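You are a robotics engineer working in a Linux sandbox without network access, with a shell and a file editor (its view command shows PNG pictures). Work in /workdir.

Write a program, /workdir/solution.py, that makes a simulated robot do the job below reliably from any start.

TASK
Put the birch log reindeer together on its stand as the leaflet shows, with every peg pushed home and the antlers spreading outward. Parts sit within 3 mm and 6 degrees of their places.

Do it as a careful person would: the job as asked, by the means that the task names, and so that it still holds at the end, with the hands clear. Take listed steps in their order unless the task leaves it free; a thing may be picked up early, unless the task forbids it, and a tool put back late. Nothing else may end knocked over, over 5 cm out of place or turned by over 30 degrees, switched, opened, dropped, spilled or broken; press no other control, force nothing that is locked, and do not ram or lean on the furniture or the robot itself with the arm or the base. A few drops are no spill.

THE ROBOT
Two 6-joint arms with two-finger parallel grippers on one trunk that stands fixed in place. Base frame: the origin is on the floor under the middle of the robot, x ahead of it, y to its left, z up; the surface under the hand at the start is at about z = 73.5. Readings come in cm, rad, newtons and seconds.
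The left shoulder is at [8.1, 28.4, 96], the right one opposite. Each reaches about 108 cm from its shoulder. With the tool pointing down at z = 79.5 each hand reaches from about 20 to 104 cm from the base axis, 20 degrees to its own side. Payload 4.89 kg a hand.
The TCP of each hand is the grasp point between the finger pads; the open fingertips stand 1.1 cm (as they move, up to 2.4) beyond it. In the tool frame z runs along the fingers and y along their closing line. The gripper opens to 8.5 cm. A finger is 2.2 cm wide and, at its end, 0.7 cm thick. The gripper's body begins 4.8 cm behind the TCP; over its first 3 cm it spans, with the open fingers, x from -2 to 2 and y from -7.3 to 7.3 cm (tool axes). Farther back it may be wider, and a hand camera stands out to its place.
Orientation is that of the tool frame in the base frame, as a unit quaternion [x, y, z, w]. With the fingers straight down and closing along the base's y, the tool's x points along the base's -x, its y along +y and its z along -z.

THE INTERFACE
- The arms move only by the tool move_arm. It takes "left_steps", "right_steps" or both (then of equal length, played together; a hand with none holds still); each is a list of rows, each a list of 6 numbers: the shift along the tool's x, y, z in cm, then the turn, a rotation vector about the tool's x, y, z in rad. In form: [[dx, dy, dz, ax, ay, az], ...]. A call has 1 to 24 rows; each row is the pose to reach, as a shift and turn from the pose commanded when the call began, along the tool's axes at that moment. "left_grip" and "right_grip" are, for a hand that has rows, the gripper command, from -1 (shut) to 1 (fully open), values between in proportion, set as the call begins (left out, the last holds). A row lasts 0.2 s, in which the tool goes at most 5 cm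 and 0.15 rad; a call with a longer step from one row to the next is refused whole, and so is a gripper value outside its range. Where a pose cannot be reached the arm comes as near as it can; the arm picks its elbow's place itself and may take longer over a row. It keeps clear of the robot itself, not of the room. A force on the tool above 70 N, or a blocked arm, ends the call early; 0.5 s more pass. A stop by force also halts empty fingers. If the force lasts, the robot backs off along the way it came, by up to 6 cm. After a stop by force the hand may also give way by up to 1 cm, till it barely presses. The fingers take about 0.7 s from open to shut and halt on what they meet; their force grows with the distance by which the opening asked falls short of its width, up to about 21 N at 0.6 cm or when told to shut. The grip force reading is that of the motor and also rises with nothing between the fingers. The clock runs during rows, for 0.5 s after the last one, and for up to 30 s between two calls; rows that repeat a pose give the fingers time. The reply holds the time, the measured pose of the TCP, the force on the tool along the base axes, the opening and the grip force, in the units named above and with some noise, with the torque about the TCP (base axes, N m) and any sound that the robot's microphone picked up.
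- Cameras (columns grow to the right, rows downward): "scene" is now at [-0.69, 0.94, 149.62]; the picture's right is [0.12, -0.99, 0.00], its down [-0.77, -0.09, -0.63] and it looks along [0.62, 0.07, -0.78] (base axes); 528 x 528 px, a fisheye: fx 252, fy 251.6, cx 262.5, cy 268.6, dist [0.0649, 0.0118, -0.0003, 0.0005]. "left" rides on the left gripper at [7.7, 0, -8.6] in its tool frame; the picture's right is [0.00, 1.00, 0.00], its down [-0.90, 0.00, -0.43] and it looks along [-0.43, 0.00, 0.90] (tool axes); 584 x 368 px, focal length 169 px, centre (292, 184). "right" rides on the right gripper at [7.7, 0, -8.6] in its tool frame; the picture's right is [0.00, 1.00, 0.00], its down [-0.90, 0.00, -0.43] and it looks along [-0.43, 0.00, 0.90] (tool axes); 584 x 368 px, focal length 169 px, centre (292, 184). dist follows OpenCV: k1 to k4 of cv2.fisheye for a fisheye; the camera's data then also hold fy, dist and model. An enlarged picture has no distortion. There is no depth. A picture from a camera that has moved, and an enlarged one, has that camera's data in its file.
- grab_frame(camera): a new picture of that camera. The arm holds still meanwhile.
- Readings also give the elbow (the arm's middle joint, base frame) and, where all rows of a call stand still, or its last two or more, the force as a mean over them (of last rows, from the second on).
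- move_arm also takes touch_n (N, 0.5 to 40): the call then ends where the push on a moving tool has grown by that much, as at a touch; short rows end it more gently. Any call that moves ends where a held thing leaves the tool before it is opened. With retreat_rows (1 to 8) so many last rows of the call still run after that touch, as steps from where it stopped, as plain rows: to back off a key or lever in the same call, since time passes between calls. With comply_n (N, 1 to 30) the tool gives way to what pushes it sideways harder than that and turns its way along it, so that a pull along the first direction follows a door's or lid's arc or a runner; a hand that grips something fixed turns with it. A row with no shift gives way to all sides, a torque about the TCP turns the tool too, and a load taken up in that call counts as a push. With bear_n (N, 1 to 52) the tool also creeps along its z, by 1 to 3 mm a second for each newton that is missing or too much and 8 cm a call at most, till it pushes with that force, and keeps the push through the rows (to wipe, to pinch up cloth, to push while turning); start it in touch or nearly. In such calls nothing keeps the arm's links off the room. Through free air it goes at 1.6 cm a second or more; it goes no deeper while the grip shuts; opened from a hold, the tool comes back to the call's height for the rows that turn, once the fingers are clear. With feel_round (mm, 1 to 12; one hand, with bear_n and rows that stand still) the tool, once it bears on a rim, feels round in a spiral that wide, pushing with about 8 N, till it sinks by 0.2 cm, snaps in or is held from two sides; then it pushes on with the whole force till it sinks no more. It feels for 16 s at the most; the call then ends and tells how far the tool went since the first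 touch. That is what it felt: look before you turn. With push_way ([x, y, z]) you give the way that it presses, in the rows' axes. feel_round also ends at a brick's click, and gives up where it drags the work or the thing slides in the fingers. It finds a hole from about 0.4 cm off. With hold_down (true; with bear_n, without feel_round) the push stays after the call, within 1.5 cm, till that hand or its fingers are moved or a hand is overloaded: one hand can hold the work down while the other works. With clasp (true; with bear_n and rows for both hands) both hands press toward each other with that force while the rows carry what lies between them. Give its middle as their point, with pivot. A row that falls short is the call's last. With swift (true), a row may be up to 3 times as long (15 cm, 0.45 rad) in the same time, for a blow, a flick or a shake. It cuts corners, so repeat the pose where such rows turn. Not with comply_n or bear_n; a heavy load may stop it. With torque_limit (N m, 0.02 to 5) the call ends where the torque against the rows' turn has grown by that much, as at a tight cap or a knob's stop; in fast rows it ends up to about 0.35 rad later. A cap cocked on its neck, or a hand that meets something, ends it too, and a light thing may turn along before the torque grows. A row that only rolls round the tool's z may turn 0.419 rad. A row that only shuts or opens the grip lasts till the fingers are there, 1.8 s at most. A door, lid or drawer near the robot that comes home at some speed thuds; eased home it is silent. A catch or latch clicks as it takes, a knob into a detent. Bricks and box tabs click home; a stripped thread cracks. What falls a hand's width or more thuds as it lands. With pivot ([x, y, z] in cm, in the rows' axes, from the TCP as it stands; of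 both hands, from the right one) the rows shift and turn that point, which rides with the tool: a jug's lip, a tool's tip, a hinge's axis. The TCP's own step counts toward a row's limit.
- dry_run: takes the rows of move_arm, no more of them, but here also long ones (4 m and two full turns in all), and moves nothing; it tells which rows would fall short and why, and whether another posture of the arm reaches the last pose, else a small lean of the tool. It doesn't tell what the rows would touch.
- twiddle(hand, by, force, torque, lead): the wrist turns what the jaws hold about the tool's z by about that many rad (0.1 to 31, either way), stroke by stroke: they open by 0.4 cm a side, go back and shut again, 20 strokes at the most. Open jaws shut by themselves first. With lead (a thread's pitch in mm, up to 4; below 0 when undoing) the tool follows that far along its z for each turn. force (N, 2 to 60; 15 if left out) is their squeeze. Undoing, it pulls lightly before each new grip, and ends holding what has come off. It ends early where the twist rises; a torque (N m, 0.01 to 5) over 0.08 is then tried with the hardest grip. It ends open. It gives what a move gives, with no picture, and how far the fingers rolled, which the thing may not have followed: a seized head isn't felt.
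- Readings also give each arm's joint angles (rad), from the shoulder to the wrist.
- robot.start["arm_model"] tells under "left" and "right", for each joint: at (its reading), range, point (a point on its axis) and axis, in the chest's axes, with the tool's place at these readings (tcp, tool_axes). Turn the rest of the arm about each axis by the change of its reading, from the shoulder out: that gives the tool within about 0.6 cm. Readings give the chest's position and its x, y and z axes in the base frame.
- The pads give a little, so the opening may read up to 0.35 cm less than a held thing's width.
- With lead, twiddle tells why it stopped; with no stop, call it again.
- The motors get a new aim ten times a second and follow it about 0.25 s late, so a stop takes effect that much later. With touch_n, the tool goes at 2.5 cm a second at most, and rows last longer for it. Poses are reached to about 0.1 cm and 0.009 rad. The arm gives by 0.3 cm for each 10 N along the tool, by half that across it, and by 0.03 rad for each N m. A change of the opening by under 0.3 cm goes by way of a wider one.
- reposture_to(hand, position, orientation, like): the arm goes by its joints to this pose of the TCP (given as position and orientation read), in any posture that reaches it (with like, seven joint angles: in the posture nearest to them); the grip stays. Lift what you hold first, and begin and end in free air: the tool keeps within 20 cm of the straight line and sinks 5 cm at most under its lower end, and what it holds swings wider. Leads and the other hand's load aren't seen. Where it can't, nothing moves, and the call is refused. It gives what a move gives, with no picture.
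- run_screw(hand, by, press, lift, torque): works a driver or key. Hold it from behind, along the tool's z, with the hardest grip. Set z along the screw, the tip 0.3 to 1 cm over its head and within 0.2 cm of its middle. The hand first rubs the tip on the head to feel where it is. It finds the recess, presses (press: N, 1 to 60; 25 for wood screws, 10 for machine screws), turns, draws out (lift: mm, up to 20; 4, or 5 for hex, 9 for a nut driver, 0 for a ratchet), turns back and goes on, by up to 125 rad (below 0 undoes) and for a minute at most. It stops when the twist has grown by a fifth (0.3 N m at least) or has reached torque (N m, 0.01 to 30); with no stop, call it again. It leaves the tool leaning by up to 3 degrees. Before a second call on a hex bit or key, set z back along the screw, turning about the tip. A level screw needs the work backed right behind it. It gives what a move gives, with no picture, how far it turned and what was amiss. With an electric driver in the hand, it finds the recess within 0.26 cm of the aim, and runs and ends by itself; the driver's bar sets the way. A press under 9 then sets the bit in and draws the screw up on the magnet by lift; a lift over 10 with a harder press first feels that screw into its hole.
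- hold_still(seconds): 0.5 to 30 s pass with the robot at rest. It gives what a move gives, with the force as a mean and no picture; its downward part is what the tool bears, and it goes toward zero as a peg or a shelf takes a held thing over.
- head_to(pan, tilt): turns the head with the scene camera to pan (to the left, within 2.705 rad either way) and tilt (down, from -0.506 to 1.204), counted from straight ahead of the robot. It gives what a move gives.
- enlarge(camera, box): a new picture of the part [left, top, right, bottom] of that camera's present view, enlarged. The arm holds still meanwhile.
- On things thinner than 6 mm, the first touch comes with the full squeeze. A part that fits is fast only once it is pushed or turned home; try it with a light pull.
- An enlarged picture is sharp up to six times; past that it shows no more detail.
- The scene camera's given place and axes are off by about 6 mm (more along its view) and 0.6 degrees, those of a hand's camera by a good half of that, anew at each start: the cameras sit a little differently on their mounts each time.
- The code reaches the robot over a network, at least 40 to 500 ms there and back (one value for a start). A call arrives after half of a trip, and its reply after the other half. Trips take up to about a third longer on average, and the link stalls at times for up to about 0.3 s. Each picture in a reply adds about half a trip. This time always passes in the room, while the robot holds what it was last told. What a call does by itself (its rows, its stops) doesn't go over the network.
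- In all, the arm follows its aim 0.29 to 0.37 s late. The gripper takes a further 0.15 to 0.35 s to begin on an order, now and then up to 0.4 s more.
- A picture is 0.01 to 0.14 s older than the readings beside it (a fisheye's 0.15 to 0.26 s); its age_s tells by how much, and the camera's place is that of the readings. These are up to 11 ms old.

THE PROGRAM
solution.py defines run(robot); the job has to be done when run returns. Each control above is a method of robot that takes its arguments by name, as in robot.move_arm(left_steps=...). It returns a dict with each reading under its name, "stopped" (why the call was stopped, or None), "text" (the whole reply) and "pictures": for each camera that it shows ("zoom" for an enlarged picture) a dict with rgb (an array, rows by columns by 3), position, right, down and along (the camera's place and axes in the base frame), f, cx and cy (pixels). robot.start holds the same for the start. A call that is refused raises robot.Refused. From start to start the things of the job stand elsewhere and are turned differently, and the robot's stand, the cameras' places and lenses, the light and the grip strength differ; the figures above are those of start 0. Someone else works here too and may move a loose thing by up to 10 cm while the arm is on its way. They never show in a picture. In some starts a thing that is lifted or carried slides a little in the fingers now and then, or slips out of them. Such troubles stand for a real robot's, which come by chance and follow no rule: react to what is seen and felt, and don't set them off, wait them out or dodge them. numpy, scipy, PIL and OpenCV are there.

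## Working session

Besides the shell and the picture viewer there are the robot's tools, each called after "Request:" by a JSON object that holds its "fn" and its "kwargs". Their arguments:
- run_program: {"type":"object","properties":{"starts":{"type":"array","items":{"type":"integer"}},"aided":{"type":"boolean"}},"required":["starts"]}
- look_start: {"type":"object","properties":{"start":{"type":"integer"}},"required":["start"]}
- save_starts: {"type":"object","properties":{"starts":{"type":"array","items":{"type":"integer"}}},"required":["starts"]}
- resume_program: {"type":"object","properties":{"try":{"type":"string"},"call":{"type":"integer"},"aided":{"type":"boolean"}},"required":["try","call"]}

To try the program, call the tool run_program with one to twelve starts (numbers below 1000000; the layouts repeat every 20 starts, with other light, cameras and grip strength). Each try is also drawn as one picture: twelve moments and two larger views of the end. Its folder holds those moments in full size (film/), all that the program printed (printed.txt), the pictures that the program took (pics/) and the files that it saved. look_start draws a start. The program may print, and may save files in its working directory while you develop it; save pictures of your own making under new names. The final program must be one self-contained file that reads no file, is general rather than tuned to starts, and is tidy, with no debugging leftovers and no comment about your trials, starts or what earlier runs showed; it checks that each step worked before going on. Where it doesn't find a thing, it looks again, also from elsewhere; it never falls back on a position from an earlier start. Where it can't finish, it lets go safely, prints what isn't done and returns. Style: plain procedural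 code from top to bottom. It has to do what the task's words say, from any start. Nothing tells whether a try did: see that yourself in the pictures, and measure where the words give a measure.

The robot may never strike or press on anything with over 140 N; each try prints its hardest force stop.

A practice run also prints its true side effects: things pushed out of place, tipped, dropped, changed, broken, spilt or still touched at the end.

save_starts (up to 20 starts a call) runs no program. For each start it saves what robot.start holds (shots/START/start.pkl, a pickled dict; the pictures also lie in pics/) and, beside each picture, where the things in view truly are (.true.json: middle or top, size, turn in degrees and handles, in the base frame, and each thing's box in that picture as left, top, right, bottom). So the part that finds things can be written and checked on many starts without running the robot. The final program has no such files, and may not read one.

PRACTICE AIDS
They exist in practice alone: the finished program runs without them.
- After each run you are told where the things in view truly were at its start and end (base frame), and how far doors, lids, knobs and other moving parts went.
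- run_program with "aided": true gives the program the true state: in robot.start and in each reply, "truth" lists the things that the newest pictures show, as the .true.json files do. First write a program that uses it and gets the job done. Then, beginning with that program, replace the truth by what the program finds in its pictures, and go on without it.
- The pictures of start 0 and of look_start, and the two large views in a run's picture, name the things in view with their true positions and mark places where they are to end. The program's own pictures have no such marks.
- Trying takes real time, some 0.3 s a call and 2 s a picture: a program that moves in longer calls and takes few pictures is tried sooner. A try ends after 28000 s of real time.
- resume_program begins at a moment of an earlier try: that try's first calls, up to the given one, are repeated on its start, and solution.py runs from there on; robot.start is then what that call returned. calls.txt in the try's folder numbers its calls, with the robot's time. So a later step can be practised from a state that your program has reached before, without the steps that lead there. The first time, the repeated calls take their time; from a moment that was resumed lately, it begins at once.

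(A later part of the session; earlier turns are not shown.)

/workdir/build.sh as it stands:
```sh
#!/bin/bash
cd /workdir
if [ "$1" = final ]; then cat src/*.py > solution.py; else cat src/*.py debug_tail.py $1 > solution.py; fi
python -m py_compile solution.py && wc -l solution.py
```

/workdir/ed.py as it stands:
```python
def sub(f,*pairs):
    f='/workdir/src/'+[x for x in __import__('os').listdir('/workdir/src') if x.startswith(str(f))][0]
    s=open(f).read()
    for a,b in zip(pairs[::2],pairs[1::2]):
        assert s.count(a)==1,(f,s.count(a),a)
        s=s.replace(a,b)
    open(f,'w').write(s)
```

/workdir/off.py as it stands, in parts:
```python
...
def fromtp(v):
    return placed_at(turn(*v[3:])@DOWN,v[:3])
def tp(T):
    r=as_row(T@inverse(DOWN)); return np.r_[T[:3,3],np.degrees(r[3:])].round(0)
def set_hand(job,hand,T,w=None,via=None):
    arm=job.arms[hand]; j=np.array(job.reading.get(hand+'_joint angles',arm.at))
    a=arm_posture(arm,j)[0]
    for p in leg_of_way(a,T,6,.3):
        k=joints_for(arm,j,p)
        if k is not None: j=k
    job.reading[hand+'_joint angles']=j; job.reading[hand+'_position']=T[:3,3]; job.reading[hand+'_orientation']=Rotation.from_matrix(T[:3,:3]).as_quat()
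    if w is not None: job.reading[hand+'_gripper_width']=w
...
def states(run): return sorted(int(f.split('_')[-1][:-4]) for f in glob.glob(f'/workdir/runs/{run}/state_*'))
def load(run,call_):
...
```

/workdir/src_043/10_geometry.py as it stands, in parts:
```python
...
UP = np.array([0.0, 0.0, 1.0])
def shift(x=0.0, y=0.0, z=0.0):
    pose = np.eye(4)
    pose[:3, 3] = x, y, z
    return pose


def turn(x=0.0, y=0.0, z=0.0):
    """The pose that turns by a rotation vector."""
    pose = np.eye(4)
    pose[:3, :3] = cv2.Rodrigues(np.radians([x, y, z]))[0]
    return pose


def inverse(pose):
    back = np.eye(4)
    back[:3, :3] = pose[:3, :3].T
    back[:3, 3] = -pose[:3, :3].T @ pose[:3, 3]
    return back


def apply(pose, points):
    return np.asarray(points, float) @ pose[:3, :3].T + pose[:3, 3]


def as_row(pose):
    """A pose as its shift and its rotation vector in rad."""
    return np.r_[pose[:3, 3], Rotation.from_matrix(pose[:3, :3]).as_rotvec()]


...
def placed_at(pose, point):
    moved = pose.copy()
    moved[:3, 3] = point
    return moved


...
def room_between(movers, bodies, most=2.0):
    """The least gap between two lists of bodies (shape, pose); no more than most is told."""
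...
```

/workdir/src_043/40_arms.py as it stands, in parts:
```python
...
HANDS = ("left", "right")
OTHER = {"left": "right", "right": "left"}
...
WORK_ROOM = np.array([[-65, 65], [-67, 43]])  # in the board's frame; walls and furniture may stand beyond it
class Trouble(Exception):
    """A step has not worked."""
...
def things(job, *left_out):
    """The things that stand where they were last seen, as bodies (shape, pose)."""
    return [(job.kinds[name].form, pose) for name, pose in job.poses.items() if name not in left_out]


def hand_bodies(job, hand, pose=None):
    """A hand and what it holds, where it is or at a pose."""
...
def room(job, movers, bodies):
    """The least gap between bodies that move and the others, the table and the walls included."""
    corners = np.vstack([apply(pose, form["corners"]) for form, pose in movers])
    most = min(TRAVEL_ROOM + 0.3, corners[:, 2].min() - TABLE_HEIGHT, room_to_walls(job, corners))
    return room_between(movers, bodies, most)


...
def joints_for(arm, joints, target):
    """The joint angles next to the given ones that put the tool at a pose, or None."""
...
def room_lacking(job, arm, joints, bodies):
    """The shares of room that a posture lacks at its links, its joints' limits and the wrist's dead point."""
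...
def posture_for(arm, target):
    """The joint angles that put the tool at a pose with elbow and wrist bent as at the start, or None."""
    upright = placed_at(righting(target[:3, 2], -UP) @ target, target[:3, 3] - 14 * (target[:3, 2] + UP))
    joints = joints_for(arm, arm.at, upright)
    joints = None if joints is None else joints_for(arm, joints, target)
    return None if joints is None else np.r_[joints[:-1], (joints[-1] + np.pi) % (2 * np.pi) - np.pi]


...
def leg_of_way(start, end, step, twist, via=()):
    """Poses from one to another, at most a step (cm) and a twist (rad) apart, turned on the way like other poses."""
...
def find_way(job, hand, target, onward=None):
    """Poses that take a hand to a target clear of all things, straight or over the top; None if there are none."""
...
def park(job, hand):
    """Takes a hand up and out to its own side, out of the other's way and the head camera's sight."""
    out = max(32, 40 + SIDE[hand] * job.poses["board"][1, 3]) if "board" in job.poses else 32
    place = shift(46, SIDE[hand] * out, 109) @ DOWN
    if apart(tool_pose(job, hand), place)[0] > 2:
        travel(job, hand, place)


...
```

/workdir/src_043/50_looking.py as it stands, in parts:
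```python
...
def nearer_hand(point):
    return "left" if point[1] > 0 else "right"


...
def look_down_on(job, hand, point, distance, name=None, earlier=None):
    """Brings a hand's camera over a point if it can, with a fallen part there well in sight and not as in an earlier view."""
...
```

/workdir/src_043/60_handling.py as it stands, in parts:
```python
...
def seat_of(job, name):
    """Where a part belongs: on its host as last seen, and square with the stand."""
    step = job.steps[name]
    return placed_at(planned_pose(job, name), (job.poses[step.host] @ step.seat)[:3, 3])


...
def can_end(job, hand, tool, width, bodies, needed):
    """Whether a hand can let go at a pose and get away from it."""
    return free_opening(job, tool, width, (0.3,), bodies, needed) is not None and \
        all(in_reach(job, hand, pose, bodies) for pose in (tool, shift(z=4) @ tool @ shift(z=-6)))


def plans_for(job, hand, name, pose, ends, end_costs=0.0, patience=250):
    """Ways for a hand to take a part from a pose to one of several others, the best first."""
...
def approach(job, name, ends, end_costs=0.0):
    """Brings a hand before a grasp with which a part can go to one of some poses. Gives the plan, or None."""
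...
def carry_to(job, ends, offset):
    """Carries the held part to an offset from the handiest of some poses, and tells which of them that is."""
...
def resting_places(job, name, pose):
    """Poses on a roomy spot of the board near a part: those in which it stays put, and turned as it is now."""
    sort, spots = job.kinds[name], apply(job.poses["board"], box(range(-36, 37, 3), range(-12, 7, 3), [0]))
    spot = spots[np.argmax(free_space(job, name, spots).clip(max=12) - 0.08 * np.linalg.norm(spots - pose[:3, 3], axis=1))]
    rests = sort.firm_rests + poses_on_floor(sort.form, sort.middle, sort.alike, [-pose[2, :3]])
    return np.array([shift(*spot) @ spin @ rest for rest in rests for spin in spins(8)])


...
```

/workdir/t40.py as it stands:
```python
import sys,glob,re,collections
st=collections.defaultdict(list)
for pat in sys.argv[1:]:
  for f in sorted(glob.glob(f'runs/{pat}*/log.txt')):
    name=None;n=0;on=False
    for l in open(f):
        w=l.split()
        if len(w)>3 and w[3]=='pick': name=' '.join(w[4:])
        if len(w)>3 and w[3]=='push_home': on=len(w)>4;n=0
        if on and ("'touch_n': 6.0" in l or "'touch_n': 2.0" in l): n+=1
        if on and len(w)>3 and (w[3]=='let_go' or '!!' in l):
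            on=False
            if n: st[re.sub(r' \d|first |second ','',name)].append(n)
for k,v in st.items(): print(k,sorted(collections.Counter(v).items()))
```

```bash
cd /workdir; cat > t46.py <<'E'
exec(open('/workdir/off.py').read())
job=load('044_start151',307)
set_hand(job,'right',fromtp([45.91,-44.94,109.08,0,0,0]),3.97)
set_hand(job,'left',fromtp([29.94,24.98,87.19,0,0,119.84]))
set_hand(job,'left',fromtp([30.5,24.05,81.96,0,0,87.7]),6.2)
job.poses['head']=shift(30.39,23.9,74.39)@turn(z=87.8)
plan=next(plans_for(job,'left','head',job.poses['head'],seat_of(job,'head')[None]))
print(tp(job.poses['head']@plan.grasp),tp(plan.end@plan.grasp))
set_hand(job,'left',fromtp([30.34,23.97,79.26,-0.25,-0.13,87.73]),3.95)
job.held=SimpleNamespace(hand='left',name='head',width=4.0,pose=inverse(plan.grasp)); del job.poses['head']
T=seat_of(job,'head')@plan.grasp; arm=job.arms['left']
print(job.reading['left_joint angles'])
for z in(0,3.1,10):
    j=posture_for(arm,shift(z=z)@T); print(j,room_lacking(job,arm,j,things(job)))
print(can_end(job,'left',T,4,things(job),0.3))
def way_is_free(job, hand, legs):
    arm, joints = job.arms[hand], np.array(job.reading[hand + "_joint angles"])
    bodies = things(job) + hand_bodies(job, OTHER[hand])
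    lacking = room_lacking(job, arm, joints, bodies)
    allowed = lacking + 0.1 * (lacking > 0)
    for k,(start, end, via, needed) in enumerate(legs):
        for pose in leg_of_way(start, end, 2.0, 0.15, via):
            joints = joints_for(arm, joints, pose)
            if joints is None or np.any(room_lacking(job, arm, joints, bodies) > allowed):
                print(k,'arm',tp(pose),joints,joints is not None and room_lacking(job, arm, joints, bodies)); return False
            if room(job, hand_bodies(job, hand, pose), bodies) < needed:
                print(k,'room',tp(pose),room(job, hand_bodies(job, hand, pose), bodies),needed);return False
    return True
print(find_way(job,'left',shift(z=3.12)@T,T) is not None)
E
python t46.py; grep calib runs/044_start148/log.txt; ./fl 044_start148 186 266 | cut -c1-130
```

```text
[30. 24. 77.  0.  0. 88.] [ 48.  -0.  92.   0.   0. -90.]
[ 0.179 -0.01   0.     2.689  2.683  1.57   1.71 ]
[ 0.569  0.343  0.     1.772  2.114  1.571 -1.002] [0. 0. 0.]
[ 0.569  0.307  0.     1.731  2.038  1.571 -1.002] [0. 0. 0.]
[ 0.569  0.246  0.     1.622  1.868  1.571 -1.002] [0. 0. 0.]
True
0 room [ 44.   4.  92.  -0.  -0. -42.] 1.359118857198871 1.7
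0 arm [30. 24. 94. -0. -0. 88.] [ 0.179 -0.463  0.     2.44   1.982  1.57   1.71 ] [0.059 0.    0.   ]
0 arm [30. 24. 94. -0. -0. 88.] [ 0.179 -0.454  0.     2.456  2.007  1.57   1.71 ] [0.011 0.    0.   ]
0 arm [30. 24. 94. -0. -0. 88.] [ 0.179 -0.464  0.     2.441  1.982  1.57   1.71 ] [0.068 0.    0.   ]
0 arm [30. 24. 93. -0. -0. 88.] [ 0.179 -0.452  0.     2.459  2.012  1.57   1.71 ] [0. 0. 0.]
0 arm [30. 24. 95. -0. -0. 88.] [ 0.179 -0.474  0.     2.426  1.957  1.57   1.71 ] [0.121 0.    0.   ]
False
  96.1    74 #61 calib [-0.03 -0.2   0.12  0.15  0.13 -0.05 -0.13  0.19  0.16 -0.18 -0.05  0.2  -0.25  0.55 -0.   -0.5 ] rms 0.23 [0.31 0.46 0.66 0.49 0.33 0.15 0.32 0.23 0.43 0.34 0.16 0.15]
#186 move right 1 {'right_grip': -1.0} [49.57 -22.46 82.16 -0.23 0 -0.23] w 1.6 
#187 move right 8 {'touch_n': 10} [49.61 -22.54 84.53 -0.23 0 -0.23] w 1.6 
#188 move right 4 {'touch_n': 10} [49.5 -22.65 86.87 -0.23 0 -0.23] w 1.6 
#188 push_home stand
#190 move right 18 {} [41.5 9.1 85.52 0 -0.11 -0.23] w 1.6 
#190 watch left
#192 move left 11 {} [53.1 25.59 84.49 0 0 -39.77] w 8.53 
#195 fit48 leg [49, 50] 0.76 [41.51 9.09 79.36 -0.04 -0.15 -89.9] d [0 -0.01 0.11 0.1 -0.1 -0.25]
#195 fit49 stand [49, 50] 0.65 [42.53 5. 76.4 0 0 -90.03] d [-0.01 0 0 0 0 -0.]
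#200 move right 16 {'touch_n': 6.0} [41.44 9.02 83.52 0.34 0.46 -0.23] w 1.6 STOP 8 the force on the tool
#203 fit50 leg [51, 52] 0.72 [41.37 9.08 77.38 -0.34 0.45 -89.95] d [0.01 0 -0.02 0.03 0.08 0.07]
#208 move right 16 {'touch_n': 6.0} [41.38 8.96 83.49 0.34 -0.11 1.72] w 1.6 STOP 7 the force on the tool
#211 fit51 leg [53, 54] 0.73 [41.37 8.99 77.35 0.24 0.2 -88.28] d [0 0.01 0 -0.11 -0.02 0.2]
#214 move right 17 {'touch_n': 6.0} [41.46 9.04 83.56 0.34 0 -1.95] w 1.6 STOP 8 the force on the tool
#217 fit52 leg [55, 56] 0.73 [41.46 9.06 77.4 0.16 0.2 -91.78] d [-0.01 0 0.01 0.09 0 -0.1]
#222 move right 17 {'touch_n': 6.0} [41.43 8.97 83.51 0.34 0 -0.23] w 1.6 STOP 8 the force on the tool
#225 fit53 leg [57, 58] 0.72 [41.45 8.91 77.4 -0.01 0.37 -89.76] d [0.03 0.01 0 -0.07 0.16 -0.36]
#230 move right 16 {'touch_n': 6.0} [41.52 9.1 83.54 -0.23 0 1.15] w 1.6 STOP 7 the force on the tool
#233 fit54 leg [59, 60] 0.72 [41.47 9.07 77.4 -0.32 -0.03 -88.12] d [0.01 0 -0.02 -0.01 -0.01 -0.16]
#237 move right 17 {'touch_n': 6.0} [41.33 9.08 83.57 0.11 -0.46 -2.75] w 1.6 STOP 8 the force on the tool
#240 fit55 leg [61, 62] 0.71 [41.35 9.1 77.42 0.19 -0.07 -92.08] d [-0.01 0 0.02 0.08 0.16 0.06]
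#245 move right 17 {'touch_n': 6.0} [41.4 8.97 83.52 -0.34 -0.46 -0.69] w 1.6 STOP 9 the force on the tool
#248 fit56 leg [63, 64] 0.73 [41.43 8.94 77.37 0.02 -0.55 -90.19] d [-0.01 0 -0.01 -0.05 -0.22 0.08]
#249 move right 5 {} [41.36 8.94 84.95 -0.34 -0.46 -0.69] w 1.6 
#252 fit57 leg [65, 66] 0.78 [41.39 8.9 78.77 -0.04 -0.5 -89.91] d [-0.01 0 0.03 -0.03 0.1 -0.27]
#252 fit58 stand [65, 66] 0.64 [42.52 4.98 76.4 0 0 -90.03] d [-0.01 -0.02 0 0 0 0.]
#254 move right 16 {'touch_n': 6.0} [41.42 9. 82.57 0.11 0 -0.69] w 1.6 STOP 16 the force on the tool
#257 fit59 leg [67, 68] 0.72 [41.39 9.02 76.37 -0.42 0.56 -89.85] d [0.01 0 0.01 0.04 0.43 -0.07]
#257 let_go
#258 move right 1 {'right_grip': -0.24705882352941178} [41.42 9. 82.57 0.11 0 -0.69] w 3.16 
#259 move right 9 {'touch_n': 5} [41.33 8.99 88.11 0.11 0 -0.69] w 3.16 
#262 fit60 leg [69, 70] 0.74 [41.38 8.99 76.39 -0.45 0.04 -90.5] d [0.01 0.01 -0.01 -0.26 0.31 -0.48]
#262 sits leg 3 True [-0.01 0.01 -0.01 -0.31 -0.26 -0.48] plan [-0.01 0.01 -0.01 -0.31 -0.26 -0.48]
#262 close_in_on leg 4
#264 move left 11 {} [46.06 45.15 108.97 -0.34 0.11 -0.11] w 8.53 
#264 look_down_on right leg 4
#266 move right 13 {} [50.46 -27.57 90 0.23 0 -0.69] w 3.16 
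```

```bash
cd /workdir; ./fl 044_start148 93 122 | cut -c1-130;  ./fl 044_start148 277 304 | cut -c1-130; python t40.py 044
```

```text
#93 move right 1 {'right_grip': -1.0} [49.55 -12.46 82.14 -0.34 -0.34 -0.23] w 1.64 
#94 move right 8 {'touch_n': 10} [49.54 -12.46 84.53 -0.34 -0.34 -0.23] w 1.64 
#95 move right 4 {'touch_n': 10} [49.63 -12.48 86.97 -0.34 -0.34 -0.23] w 1.64 
#95 push_home stand
#97 move right 8 {} [43.46 9.04 85.48 0.11 -0.34 0.11] w 1.57 
#97 watch left
#99 move left 11 {} [54.74 25.89 84.79 0.12 0.35 -39.88] w 8.53 
#102 fit26 leg [25, 26] 0.73 [43.51 9.01 79.18 -0.08 0.24 -90.43] d [0 0 0.25 0 0.44 0.57]
#102 fit27 stand [25, 26] 0.66 [42.54 4.99 76.4 0 0 -90.03] d [0 -0.02 0 0 0 -0.]
#107 move right 16 {'touch_n': 6.0} [43.63 8.98 83.66 -0.34 -0.34 0.11] w 1.57 STOP 8 the force on the tool
#110 fit28 leg [27, 28] 0.72 [43.66 8.94 77.37 -0.36 -0.31 -90.18] d [-0.01 0 -0.02 0.08 -0.17 -0.22]
#113 move right 17 {'touch_n': 6.0} [43.69 8.99 82.67 0 -0.34 2.41] w 1.57 STOP 17 the force on the tool
#116 fit29 leg [29, 30] 0.73 [43.71 8.99 76.39 0.04 -0.08 -88.44] d [0.01 0 -0.02 0 -0.1 0.59]
#116 let_go
#117 move right 1 {'right_grip': -0.24705882352941178} [43.65 8.98 82.68 0 -0.34 2.41] w 3.14 
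#118 move right 9 {'touch_n': 5} [43.69 8.74 88.25 0 -0.34 2.41] w 3.14 
#121 fit30 leg [31, 32] 0.69 [43.68 8.99 76.4 0.14 0.02 -89.64] d [-0.01 0 0.01 0.1 -0.08 0.38]
#121 sits leg 1 True [0 -0.01 0.01 0.08 0.1 0.38] plan [0 -0.01 0.01 0.08 0.1 0.38]
#121 close_in_on leg 2
#277 move right 1 {'right_grip': -1.0} [49.7 -27.45 81.83 -0.34 -0.46 -0.23] w 1.59 
#278 move right 8 {'touch_n': 10} [49.71 -27.36 84.33 -0.34 -0.46 -0.23] w 1.59 
#279 move right 4 {'touch_n': 10} [49.69 -27.45 86.65 -0.34 -0.46 -0.23] w 1.59 
#279 push_home stand
#281 move right 17 {} [41.06 0.86 85.52 0.11 0.23 0.11] w 1.59 
#281 watch left
#283 move left 13 {} [52.62 17.56 84.32 0.12 0.12 -39.73] w 8.53 
#286 fit66 leg [74, 75] 0.68 [40.87 0.85 79.71 -0.52 0.48 -90.17] d [0.16 0 -0.24 0.13 0.36 0.32]
#286 fit67 stand [74, 75] 0.66 [42.54 5. 76.4 0 0 -90.03] d [0.02 0.02 0 0 0 -0.]
#287 move right 1 {} [41.52 0.97 84.55 0.11 -0.34 0.11] w 1.59 
#290 fit68 leg [76, 77] 0.70 [41.39 0.97 78.72 -0.26 0.18 -90.16] d [-0.01 0 0.03 0.03 0.15 -0.01]
#290 fit69 stand [76, 77] 0.65 [42.54 4.99 76.4 0 0 -90.03] d [0 -0.01 0 0 0 -0.]
#294 move right 17 {'touch_n': 6.0} [41.52 0.97 82.18 0.23 -0.57 0.69] w 1.59 STOP 17 the force on the tool
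#297 fit70 leg [78, 79] 0.72 [41.39 0.96 76.22 -0.94 0.93 -89.57] d [0.01 0.01 0.1 -0.13 1.18 -0.01]
#297 let_go
#298 move right 1 {'right_grip': -0.24705882352941178} [41.53 0.85 82.2 0 -0.46 0.69] w 3.17 
#299 move right 9 {'touch_n': 5} [41.36 1.09 87.76 0 -0.57 0.69] w 3.17 
#302 fit71 leg [80, 81] 0.70 [41.4 0.98 76.37 0.21 0.47 -90.09] d [0.01 -0.01 -0.03 0.44 0.17 -0.06]
#302 sits leg 4 True [0.01 0.01 -0.03 -0.17 0.44 -0.06] plan [0.01 0.01 -0.03 -0.17 0.44 -0.06]
#302 close_in_on body
#304 move right 15 {} [45.8 -35.11 109.07 0.11 -0.34 -0.23] w 3.17 
#304 look_down_on left body
leg [(1, 24), (2, 14), (3, 6), (4, 2), (7, 1), (8, 1)]
body [(1, 12)]
neck [(1, 8), (2, 1), (3, 2), (8, 1)]
head [(1, 10), (2, 2)]
antler [(1, 24)]
nose [(3, 9), (4, 2), (5, 1)]
```

```bash
cd /workdir; python - <<'E'
from ed import sub
sub(40,'''WORK_ROOM = np.array([[-65, 65], [-67, 43]])  # in the board's frame; walls and furniture may stand beyond it
''','''ROOM_AHEAD, ROOM_BESIDE, ROOM_BEHIND = 43.0, 65.0, 67.0  # from the stand to the walls, and to the shelf behind the right arm
''',
'''    if "board" not in job.poses:
        return np.inf
    local = apply(inverse(job.poses["board"]), points)[:, :2]
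    return np.minimum(local - WORK_ROOM[:, 0], WORK_ROOM[:, 1] - local).min()
''','''    """How far points keep from the walls and the furniture around the table."""
    if "board" not in job.poses:
        return np.inf
    right, ahead, _ = apply(inverse(job.poses["board"]), points).T
    return np.min([ROOM_AHEAD - ahead, ROOM_BESIDE - np.abs(right), np.maximum(ROOM_BEHIND + ahead, -right)])
''',
'''    for rise, out, before in product((0, 4, 9, 15, 24), outs, befores):
        height = max(out[2, 3], before[2, 3]) + rise
        up, over = (placed_at(pose, [pose[0, 3], pose[1, 3], height]) for pose in (out, before))
''','''    for level, rise, out, before in product((True, False), (0, 4, 9, 15, 24), outs, befores):
        up, over = (shift(z=rise + level * (max(out[2, 3], before[2, 3]) - pose[2, 3])) @ pose for pose in (out, before))
''',
'''straight or over the top; None if there are none."""''','''straight or over the top, level or sloping; or None."""')
E
./build.sh; python t46.py | tail -3
cat > t47.py <<'E'
exec(open('/workdir/off.py').read())
import sys
from multiprocessing import Pool
def one(a):
    run,st,name,seed=a
    rng=np.random.default_rng(seed); job=load(run,st)
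    for n in('body','neck','head'):
        if n not in job.mounted: job.poses.pop(n,None)
    for h in HANDS: park(job,h)
    k=job.kinds[name]
    while 1:
        p=job.poses['board']@shift(rng.uniform(-42,42),rng.choice([rng.uniform(-21,-14),rng.uniform(-21,25)]))@turn(z=rng.uniform(-180,180))@k.rests[0]
        if room_between([(k.form,shift(z=1)@p)],things(job),2)>0.95 and room_between([(k.form,p)],things(job,'board'),2)>1.5: break
    job.poses[name]=p; t=time.process_time(); hand=nearer_hand(p[:3,3]); res='ok'
    try:
        if not look_down_on(job,hand,apply(p,k.middle),11.0,name): raise Trouble('no look')
        plan=approach(job,name,seat_of(job,name)@k.alike)
        if not plan:
            places=resting_places(job,name,p); plan=approach(job,name,places)
            raise Trouble('no plan; turn over %s'%bool(plan))
        set_hand(job,plan.hand,shift(z=2.3)@p@plan.grasp,plan.width)
        job.held=SimpleNamespace(hand=plan.hand,name=name,width=plan.width,pose=inverse(plan.grasp)); del job.poses[name]
        carry_to(job,seat_of(job,name)@k.alike,UP*3.1)
        res='ok' if plan.cost<4 else 'okay cost %.0f'%plan.cost
    except Trouble as e: res=str(e)
    r=as_row(inverse(job.poses['board'])@p)
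    return run,name,r[:2].round(0),round(np.degrees(r[5])),res,round(time.process_time()-t,1)
jobs=[]
for run in('044_start151','044_start147'):
    S=states(run)
    for name in('body','neck','head'):
        st=next(s for s in S if len(load(run,s).mounted)==4+('body','neck','head').index(name))
        jobs+=[(run,st,name,i+len(jobs)) for i in range(60)]
with Pool(4) as P: R=P.map(one,jobs)
print(len(R),sum(r[4]=='ok' for r in R))
for r in R:
    if r[4]!='ok': print(*r)
E
nproc; time python t47.py
```

```text
2052 solution.py
0 arm [30. 24. 93. -0. -0. 88.] [ 0.179 -0.452  0.     2.459  2.012  1.57   1.71 ] [0. 0. 0.]
0 arm [30. 24. 95. -0. -0. 88.] [ 0.179 -0.474  0.     2.426  1.957  1.57   1.71 ] [0.121 0.    0.   ]
False
2
360 282
044_start151 body [ 31. -21.] 107 there is no way to carry the body to its place 1.0
044_start151 body [ 40. -18.] 165 okay cost 5 1.2
044_start151 body [ 30. -20.] 78 there is no way to carry the body to its place 1.3
044_start151 body [ 34. -21.] 64 there is no way to carry the body to its place 1.4
044_start151 body [-42. -15.] -6 okay cost 4 0.8
044_start151 body [ 34. -20.] 156 okay cost 5 1.1
044_start151 body [ 37. -19.] 103 there is no way to carry the body to its place 1.2
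044_start151 neck [ 37. -17.] 129 there is no way to carry the neck to its place 8.0
044_start151 neck [ 36. -18.] -10 there is no way to carry the neck to its place 7.9
044_start151 neck [ 41. -17.] 59 there is no way to carry the neck to its place 7.8
044_start151 neck [ 37. -15.] -149 there is no way to carry the neck to its place 8.2
044_start151 neck [ 37. -18.] -74 there is no way to carry the neck to its place 8.6
044_start151 neck [ 28. -16.] -45 there is no way to carry the neck to its place 4.8
044_start151 neck [ 41. -15.] 167 there is no way to carry the neck to its place 7.8
044_start151 neck [-29. -20.] 96 there is no way to carry the neck to its place 1.9
044_start151 neck [ 19. -20.] 39 there is no way to carry the neck to its place 3.9
044_start151 head [ 30. -21.] 28 okay cost 6 1.4
044_start151 head [-39. -16.] -29 there is no way to carry the head to its place 0.8
044_start151 head [ 27. -20.] 116 there is no way to carry the head to its place 1.2
044_start151 head [ 24. -15.] 56 there is no way to carry the head to its place 0.7
044_start151 head [ 24. -15.] -64 there is no way to carry the head to its place 0.7
044_start151 head [-41. -18.] -136 there is no way to carry the head to its place 1.0
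044_start151 head [-38. -15.] -26 there is no way to carry the head to its place 0.7
044_start151 head [ 37. -16.] -53 okay cost 4 0.7
044_start151 head [ 39. -17.] -71 okay cost 4 0.6
044_start151 head [-31. -21.] 121 there is no way to carry the head to its place 1.6
044_start151 head [ 30. -19.] -12 there is no way to carry the head to its place 1.5
044_start151 head [ 32. -16.] -18 there is no way to carry the head to its place 1.1
044_start151 head [ 25. -21.] -74 there is no way to carry the head to its place 1.7
044_start151 head [ 25. -18.] 146 there is no way to carry the head to its place 2.1
044_start151 head [-42. -14.] 67 there is no way to carry the head to its place 0.7
044_start151 head [ 37. -17.] -42 there is no way to carry the head to its place 1.1
044_start151 head [ 26. -21.] -90 there is no way to carry the head to its place 1.2
044_start151 head [ 18. -20.] 159 there is no way to carry the head to its place 0.7
044_start151 head [-33. -16.] 116 there is no way to carry the head to its place 0.8
044_start151 head [ 22. -21.] -80 okay cost 4 1.1
044_start147 body [-14. -17.] 142 okay cost 4 0.8
044_start147 body [-18. -17.] 60 okay cost 4 0.8
044_start147 body [-24. -17.] -64 okay cost 6 1.6
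044_start147 body [-21. -19.] 127 okay cost 6 1.2
044_start147 body [-40. -18.] -91 okay cost 5 1.2
044_start147 body [ 40. -15.] 33 okay cost 7 2.7
044_start147 body [-39. -20.] 38 no plan; turn over True 14.3
044_start147 body [ 32. -18.] -140 there is no way to carry the body to its place 0.9
044_start147 body [-25. -21.] 170 okay cost 8 2.5
044_start147 body [ 42. -18.] 13 okay cost 6 1.9
044_start147 body [ 36. -18.] -144 okay cost 6 1.3
044_start147 body [-34. -18.] -11 okay cost 8 2.5
044_start147 body [-25. -18.] -61 okay cost 7 2.2
044_start147 body [-19. -19.] 8 okay cost 6 1.5
044_start147 body [ 29. -19.] -99 there is no way to carry the body to its place 0.6
044_start147 neck [-38. -15.] -112 no plan; turn over True 12.8
044_start147 neck [-38. -19.] -65 no plan; turn over True 17.3
044_start147 neck [ 29. -20.] 142 there is no way to carry the neck to its place 2.9
044_start147 head [ 28. -18.] 6 there is no way to carry the head to its place 0.7
044_start147 head [ 41. -20.] -131 okay cost 6 1.2
044_start147 head [-24. -18.] 114 okay cost 9 2.1
044_start147 head [-37. -14.] 169 okay cost 6 1.0
044_start147 head [-25. -19.] 43 okay cost 9 2.1
044_start147 head [-29. -17.] -131 okay cost 7 1.3
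044_start147 head [ 24. -15.] 177 there is no way to carry the head to its place 1.3
044_start147 head [ 39. -16.] -17 okay cost 4 0.8
044_start147 head [ 23. -18.] -113 there is no way to carry the head to its place 0.8
044_start147 head [-16. -18.] 28 okay cost 4 0.7
044_start147 head [-38. -17.] -22 okay cost 6 1.2
044_start147 head [-22. -19.] -14 okay cost 7 1.4
044_start147 head [-36. -19.] 83 okay cost 9 1.9
044_start147 head [ 37. -19.] -30 okay cost 4 0.9
044_start147 head [-40. -19.] 44 okay cost 7 1.1
044_start147 head [ 21. -14.] 131 there is no way to carry the head to its place 0.9
044_start147 head [-18. -18.] 146 okay cost 6 1.0
044_start147 head [ 24. -20.] -69 there is no way to carry the head to its place 0.7
044_start147 head [-22. -17.] -69 okay cost 5 0.8
044_start147 head [ 29. -19.] -71 there is no way to carry the head to its place 0.6
044_start147 head [-24. -17.] 87 okay cost 4 0.9
044_start147 head [ 24. -21.] 170 there is no way to carry the head to its place 0.7
044_start147 head [-24. -16.] -94 there is no way to carry the head to its place 1.5
044_start147 head [-19. -18.] -34 okay cost 7 1.9  File "<stdin>", line 21
    '''straight or over the top; None if there are none."""''','''straight or over the top, level or sloping; or None."""')
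                                                               ^
SyntaxError: unterminated triple-quoted string literal (detected at line 21)

real	4m2.392s
user	7m48.025s
sys	0m0.259s
```

```bash
cd /workdir; python - <<'E'
from ed import sub
sub(40,'''WORK_ROOM = np.array([[-65, 65], [-67, 43]])  # in the board's frame; walls and furniture may stand beyond it
''','''ROOM_AHEAD, ROOM_BESIDE, ROOM_BEHIND = 43.0, 65.0, 67.0  # from the stand to the walls, and to the shelf behind the right arm
''',
'''    if "board" not in job.poses:
        return np.inf
    local = apply(inverse(job.poses["board"]), points)[:, :2]
    return np.minimum(local - WORK_ROOM[:, 0], WORK_ROOM[:, 1] - local).min()
''','''    """How far points keep from the walls and the furniture around the table."""
    if "board" not in job.poses:
        return np.inf
    right, ahead, _ = apply(inverse(job.poses["board"]), points).T
    return np.min([ROOM_AHEAD - ahead, ROOM_BESIDE - np.abs(right), np.maximum(ROOM_BEHIND + ahead, -right)])
''',
'''    for rise, out, before in product((0, 4, 9, 15, 24), outs, befores):
        height = max(out[2, 3], before[2, 3]) + rise
        up, over = (placed_at(pose, [pose[0, 3], pose[1, 3], height]) for pose in (out, before))
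''','''    for level, rise, out, before in product((True, False), (0, 4, 9, 15, 24), outs, befores):
        up, over = (shift(z=rise + level * (max(out[2, 3], before[2, 3]) - pose[2, 3])) @ pose for pose in (out, before))
''',
'straight or over the top; None if there are none.','straight or over the top, level or sloping; or None.')
E
./build.sh && python t46.py | tail -1 && time python t47.py | grep -v "okay cost [4-9]"
```

```text
2052 solution.py
True
360 312
044_start151 body [ 31. -21.] 107 there is no way to carry the body to its place 1.6
044_start151 neck [ 41. -15.] 167 there is no way to carry the neck to its place 9.0
044_start147 body [ 32. -18.] -140 there is no way to carry the body to its place 1.2
044_start147 body [ 29. -19.] -99 there is no way to carry the body to its place 0.9
044_start147 neck [-38. -15.] -112 no plan; turn over True 12.6
044_start147 neck [-38. -19.] -65 no plan; turn over True 22.2
real	3m51.721s
user	7m36.586s
sys	0m0.303s
```

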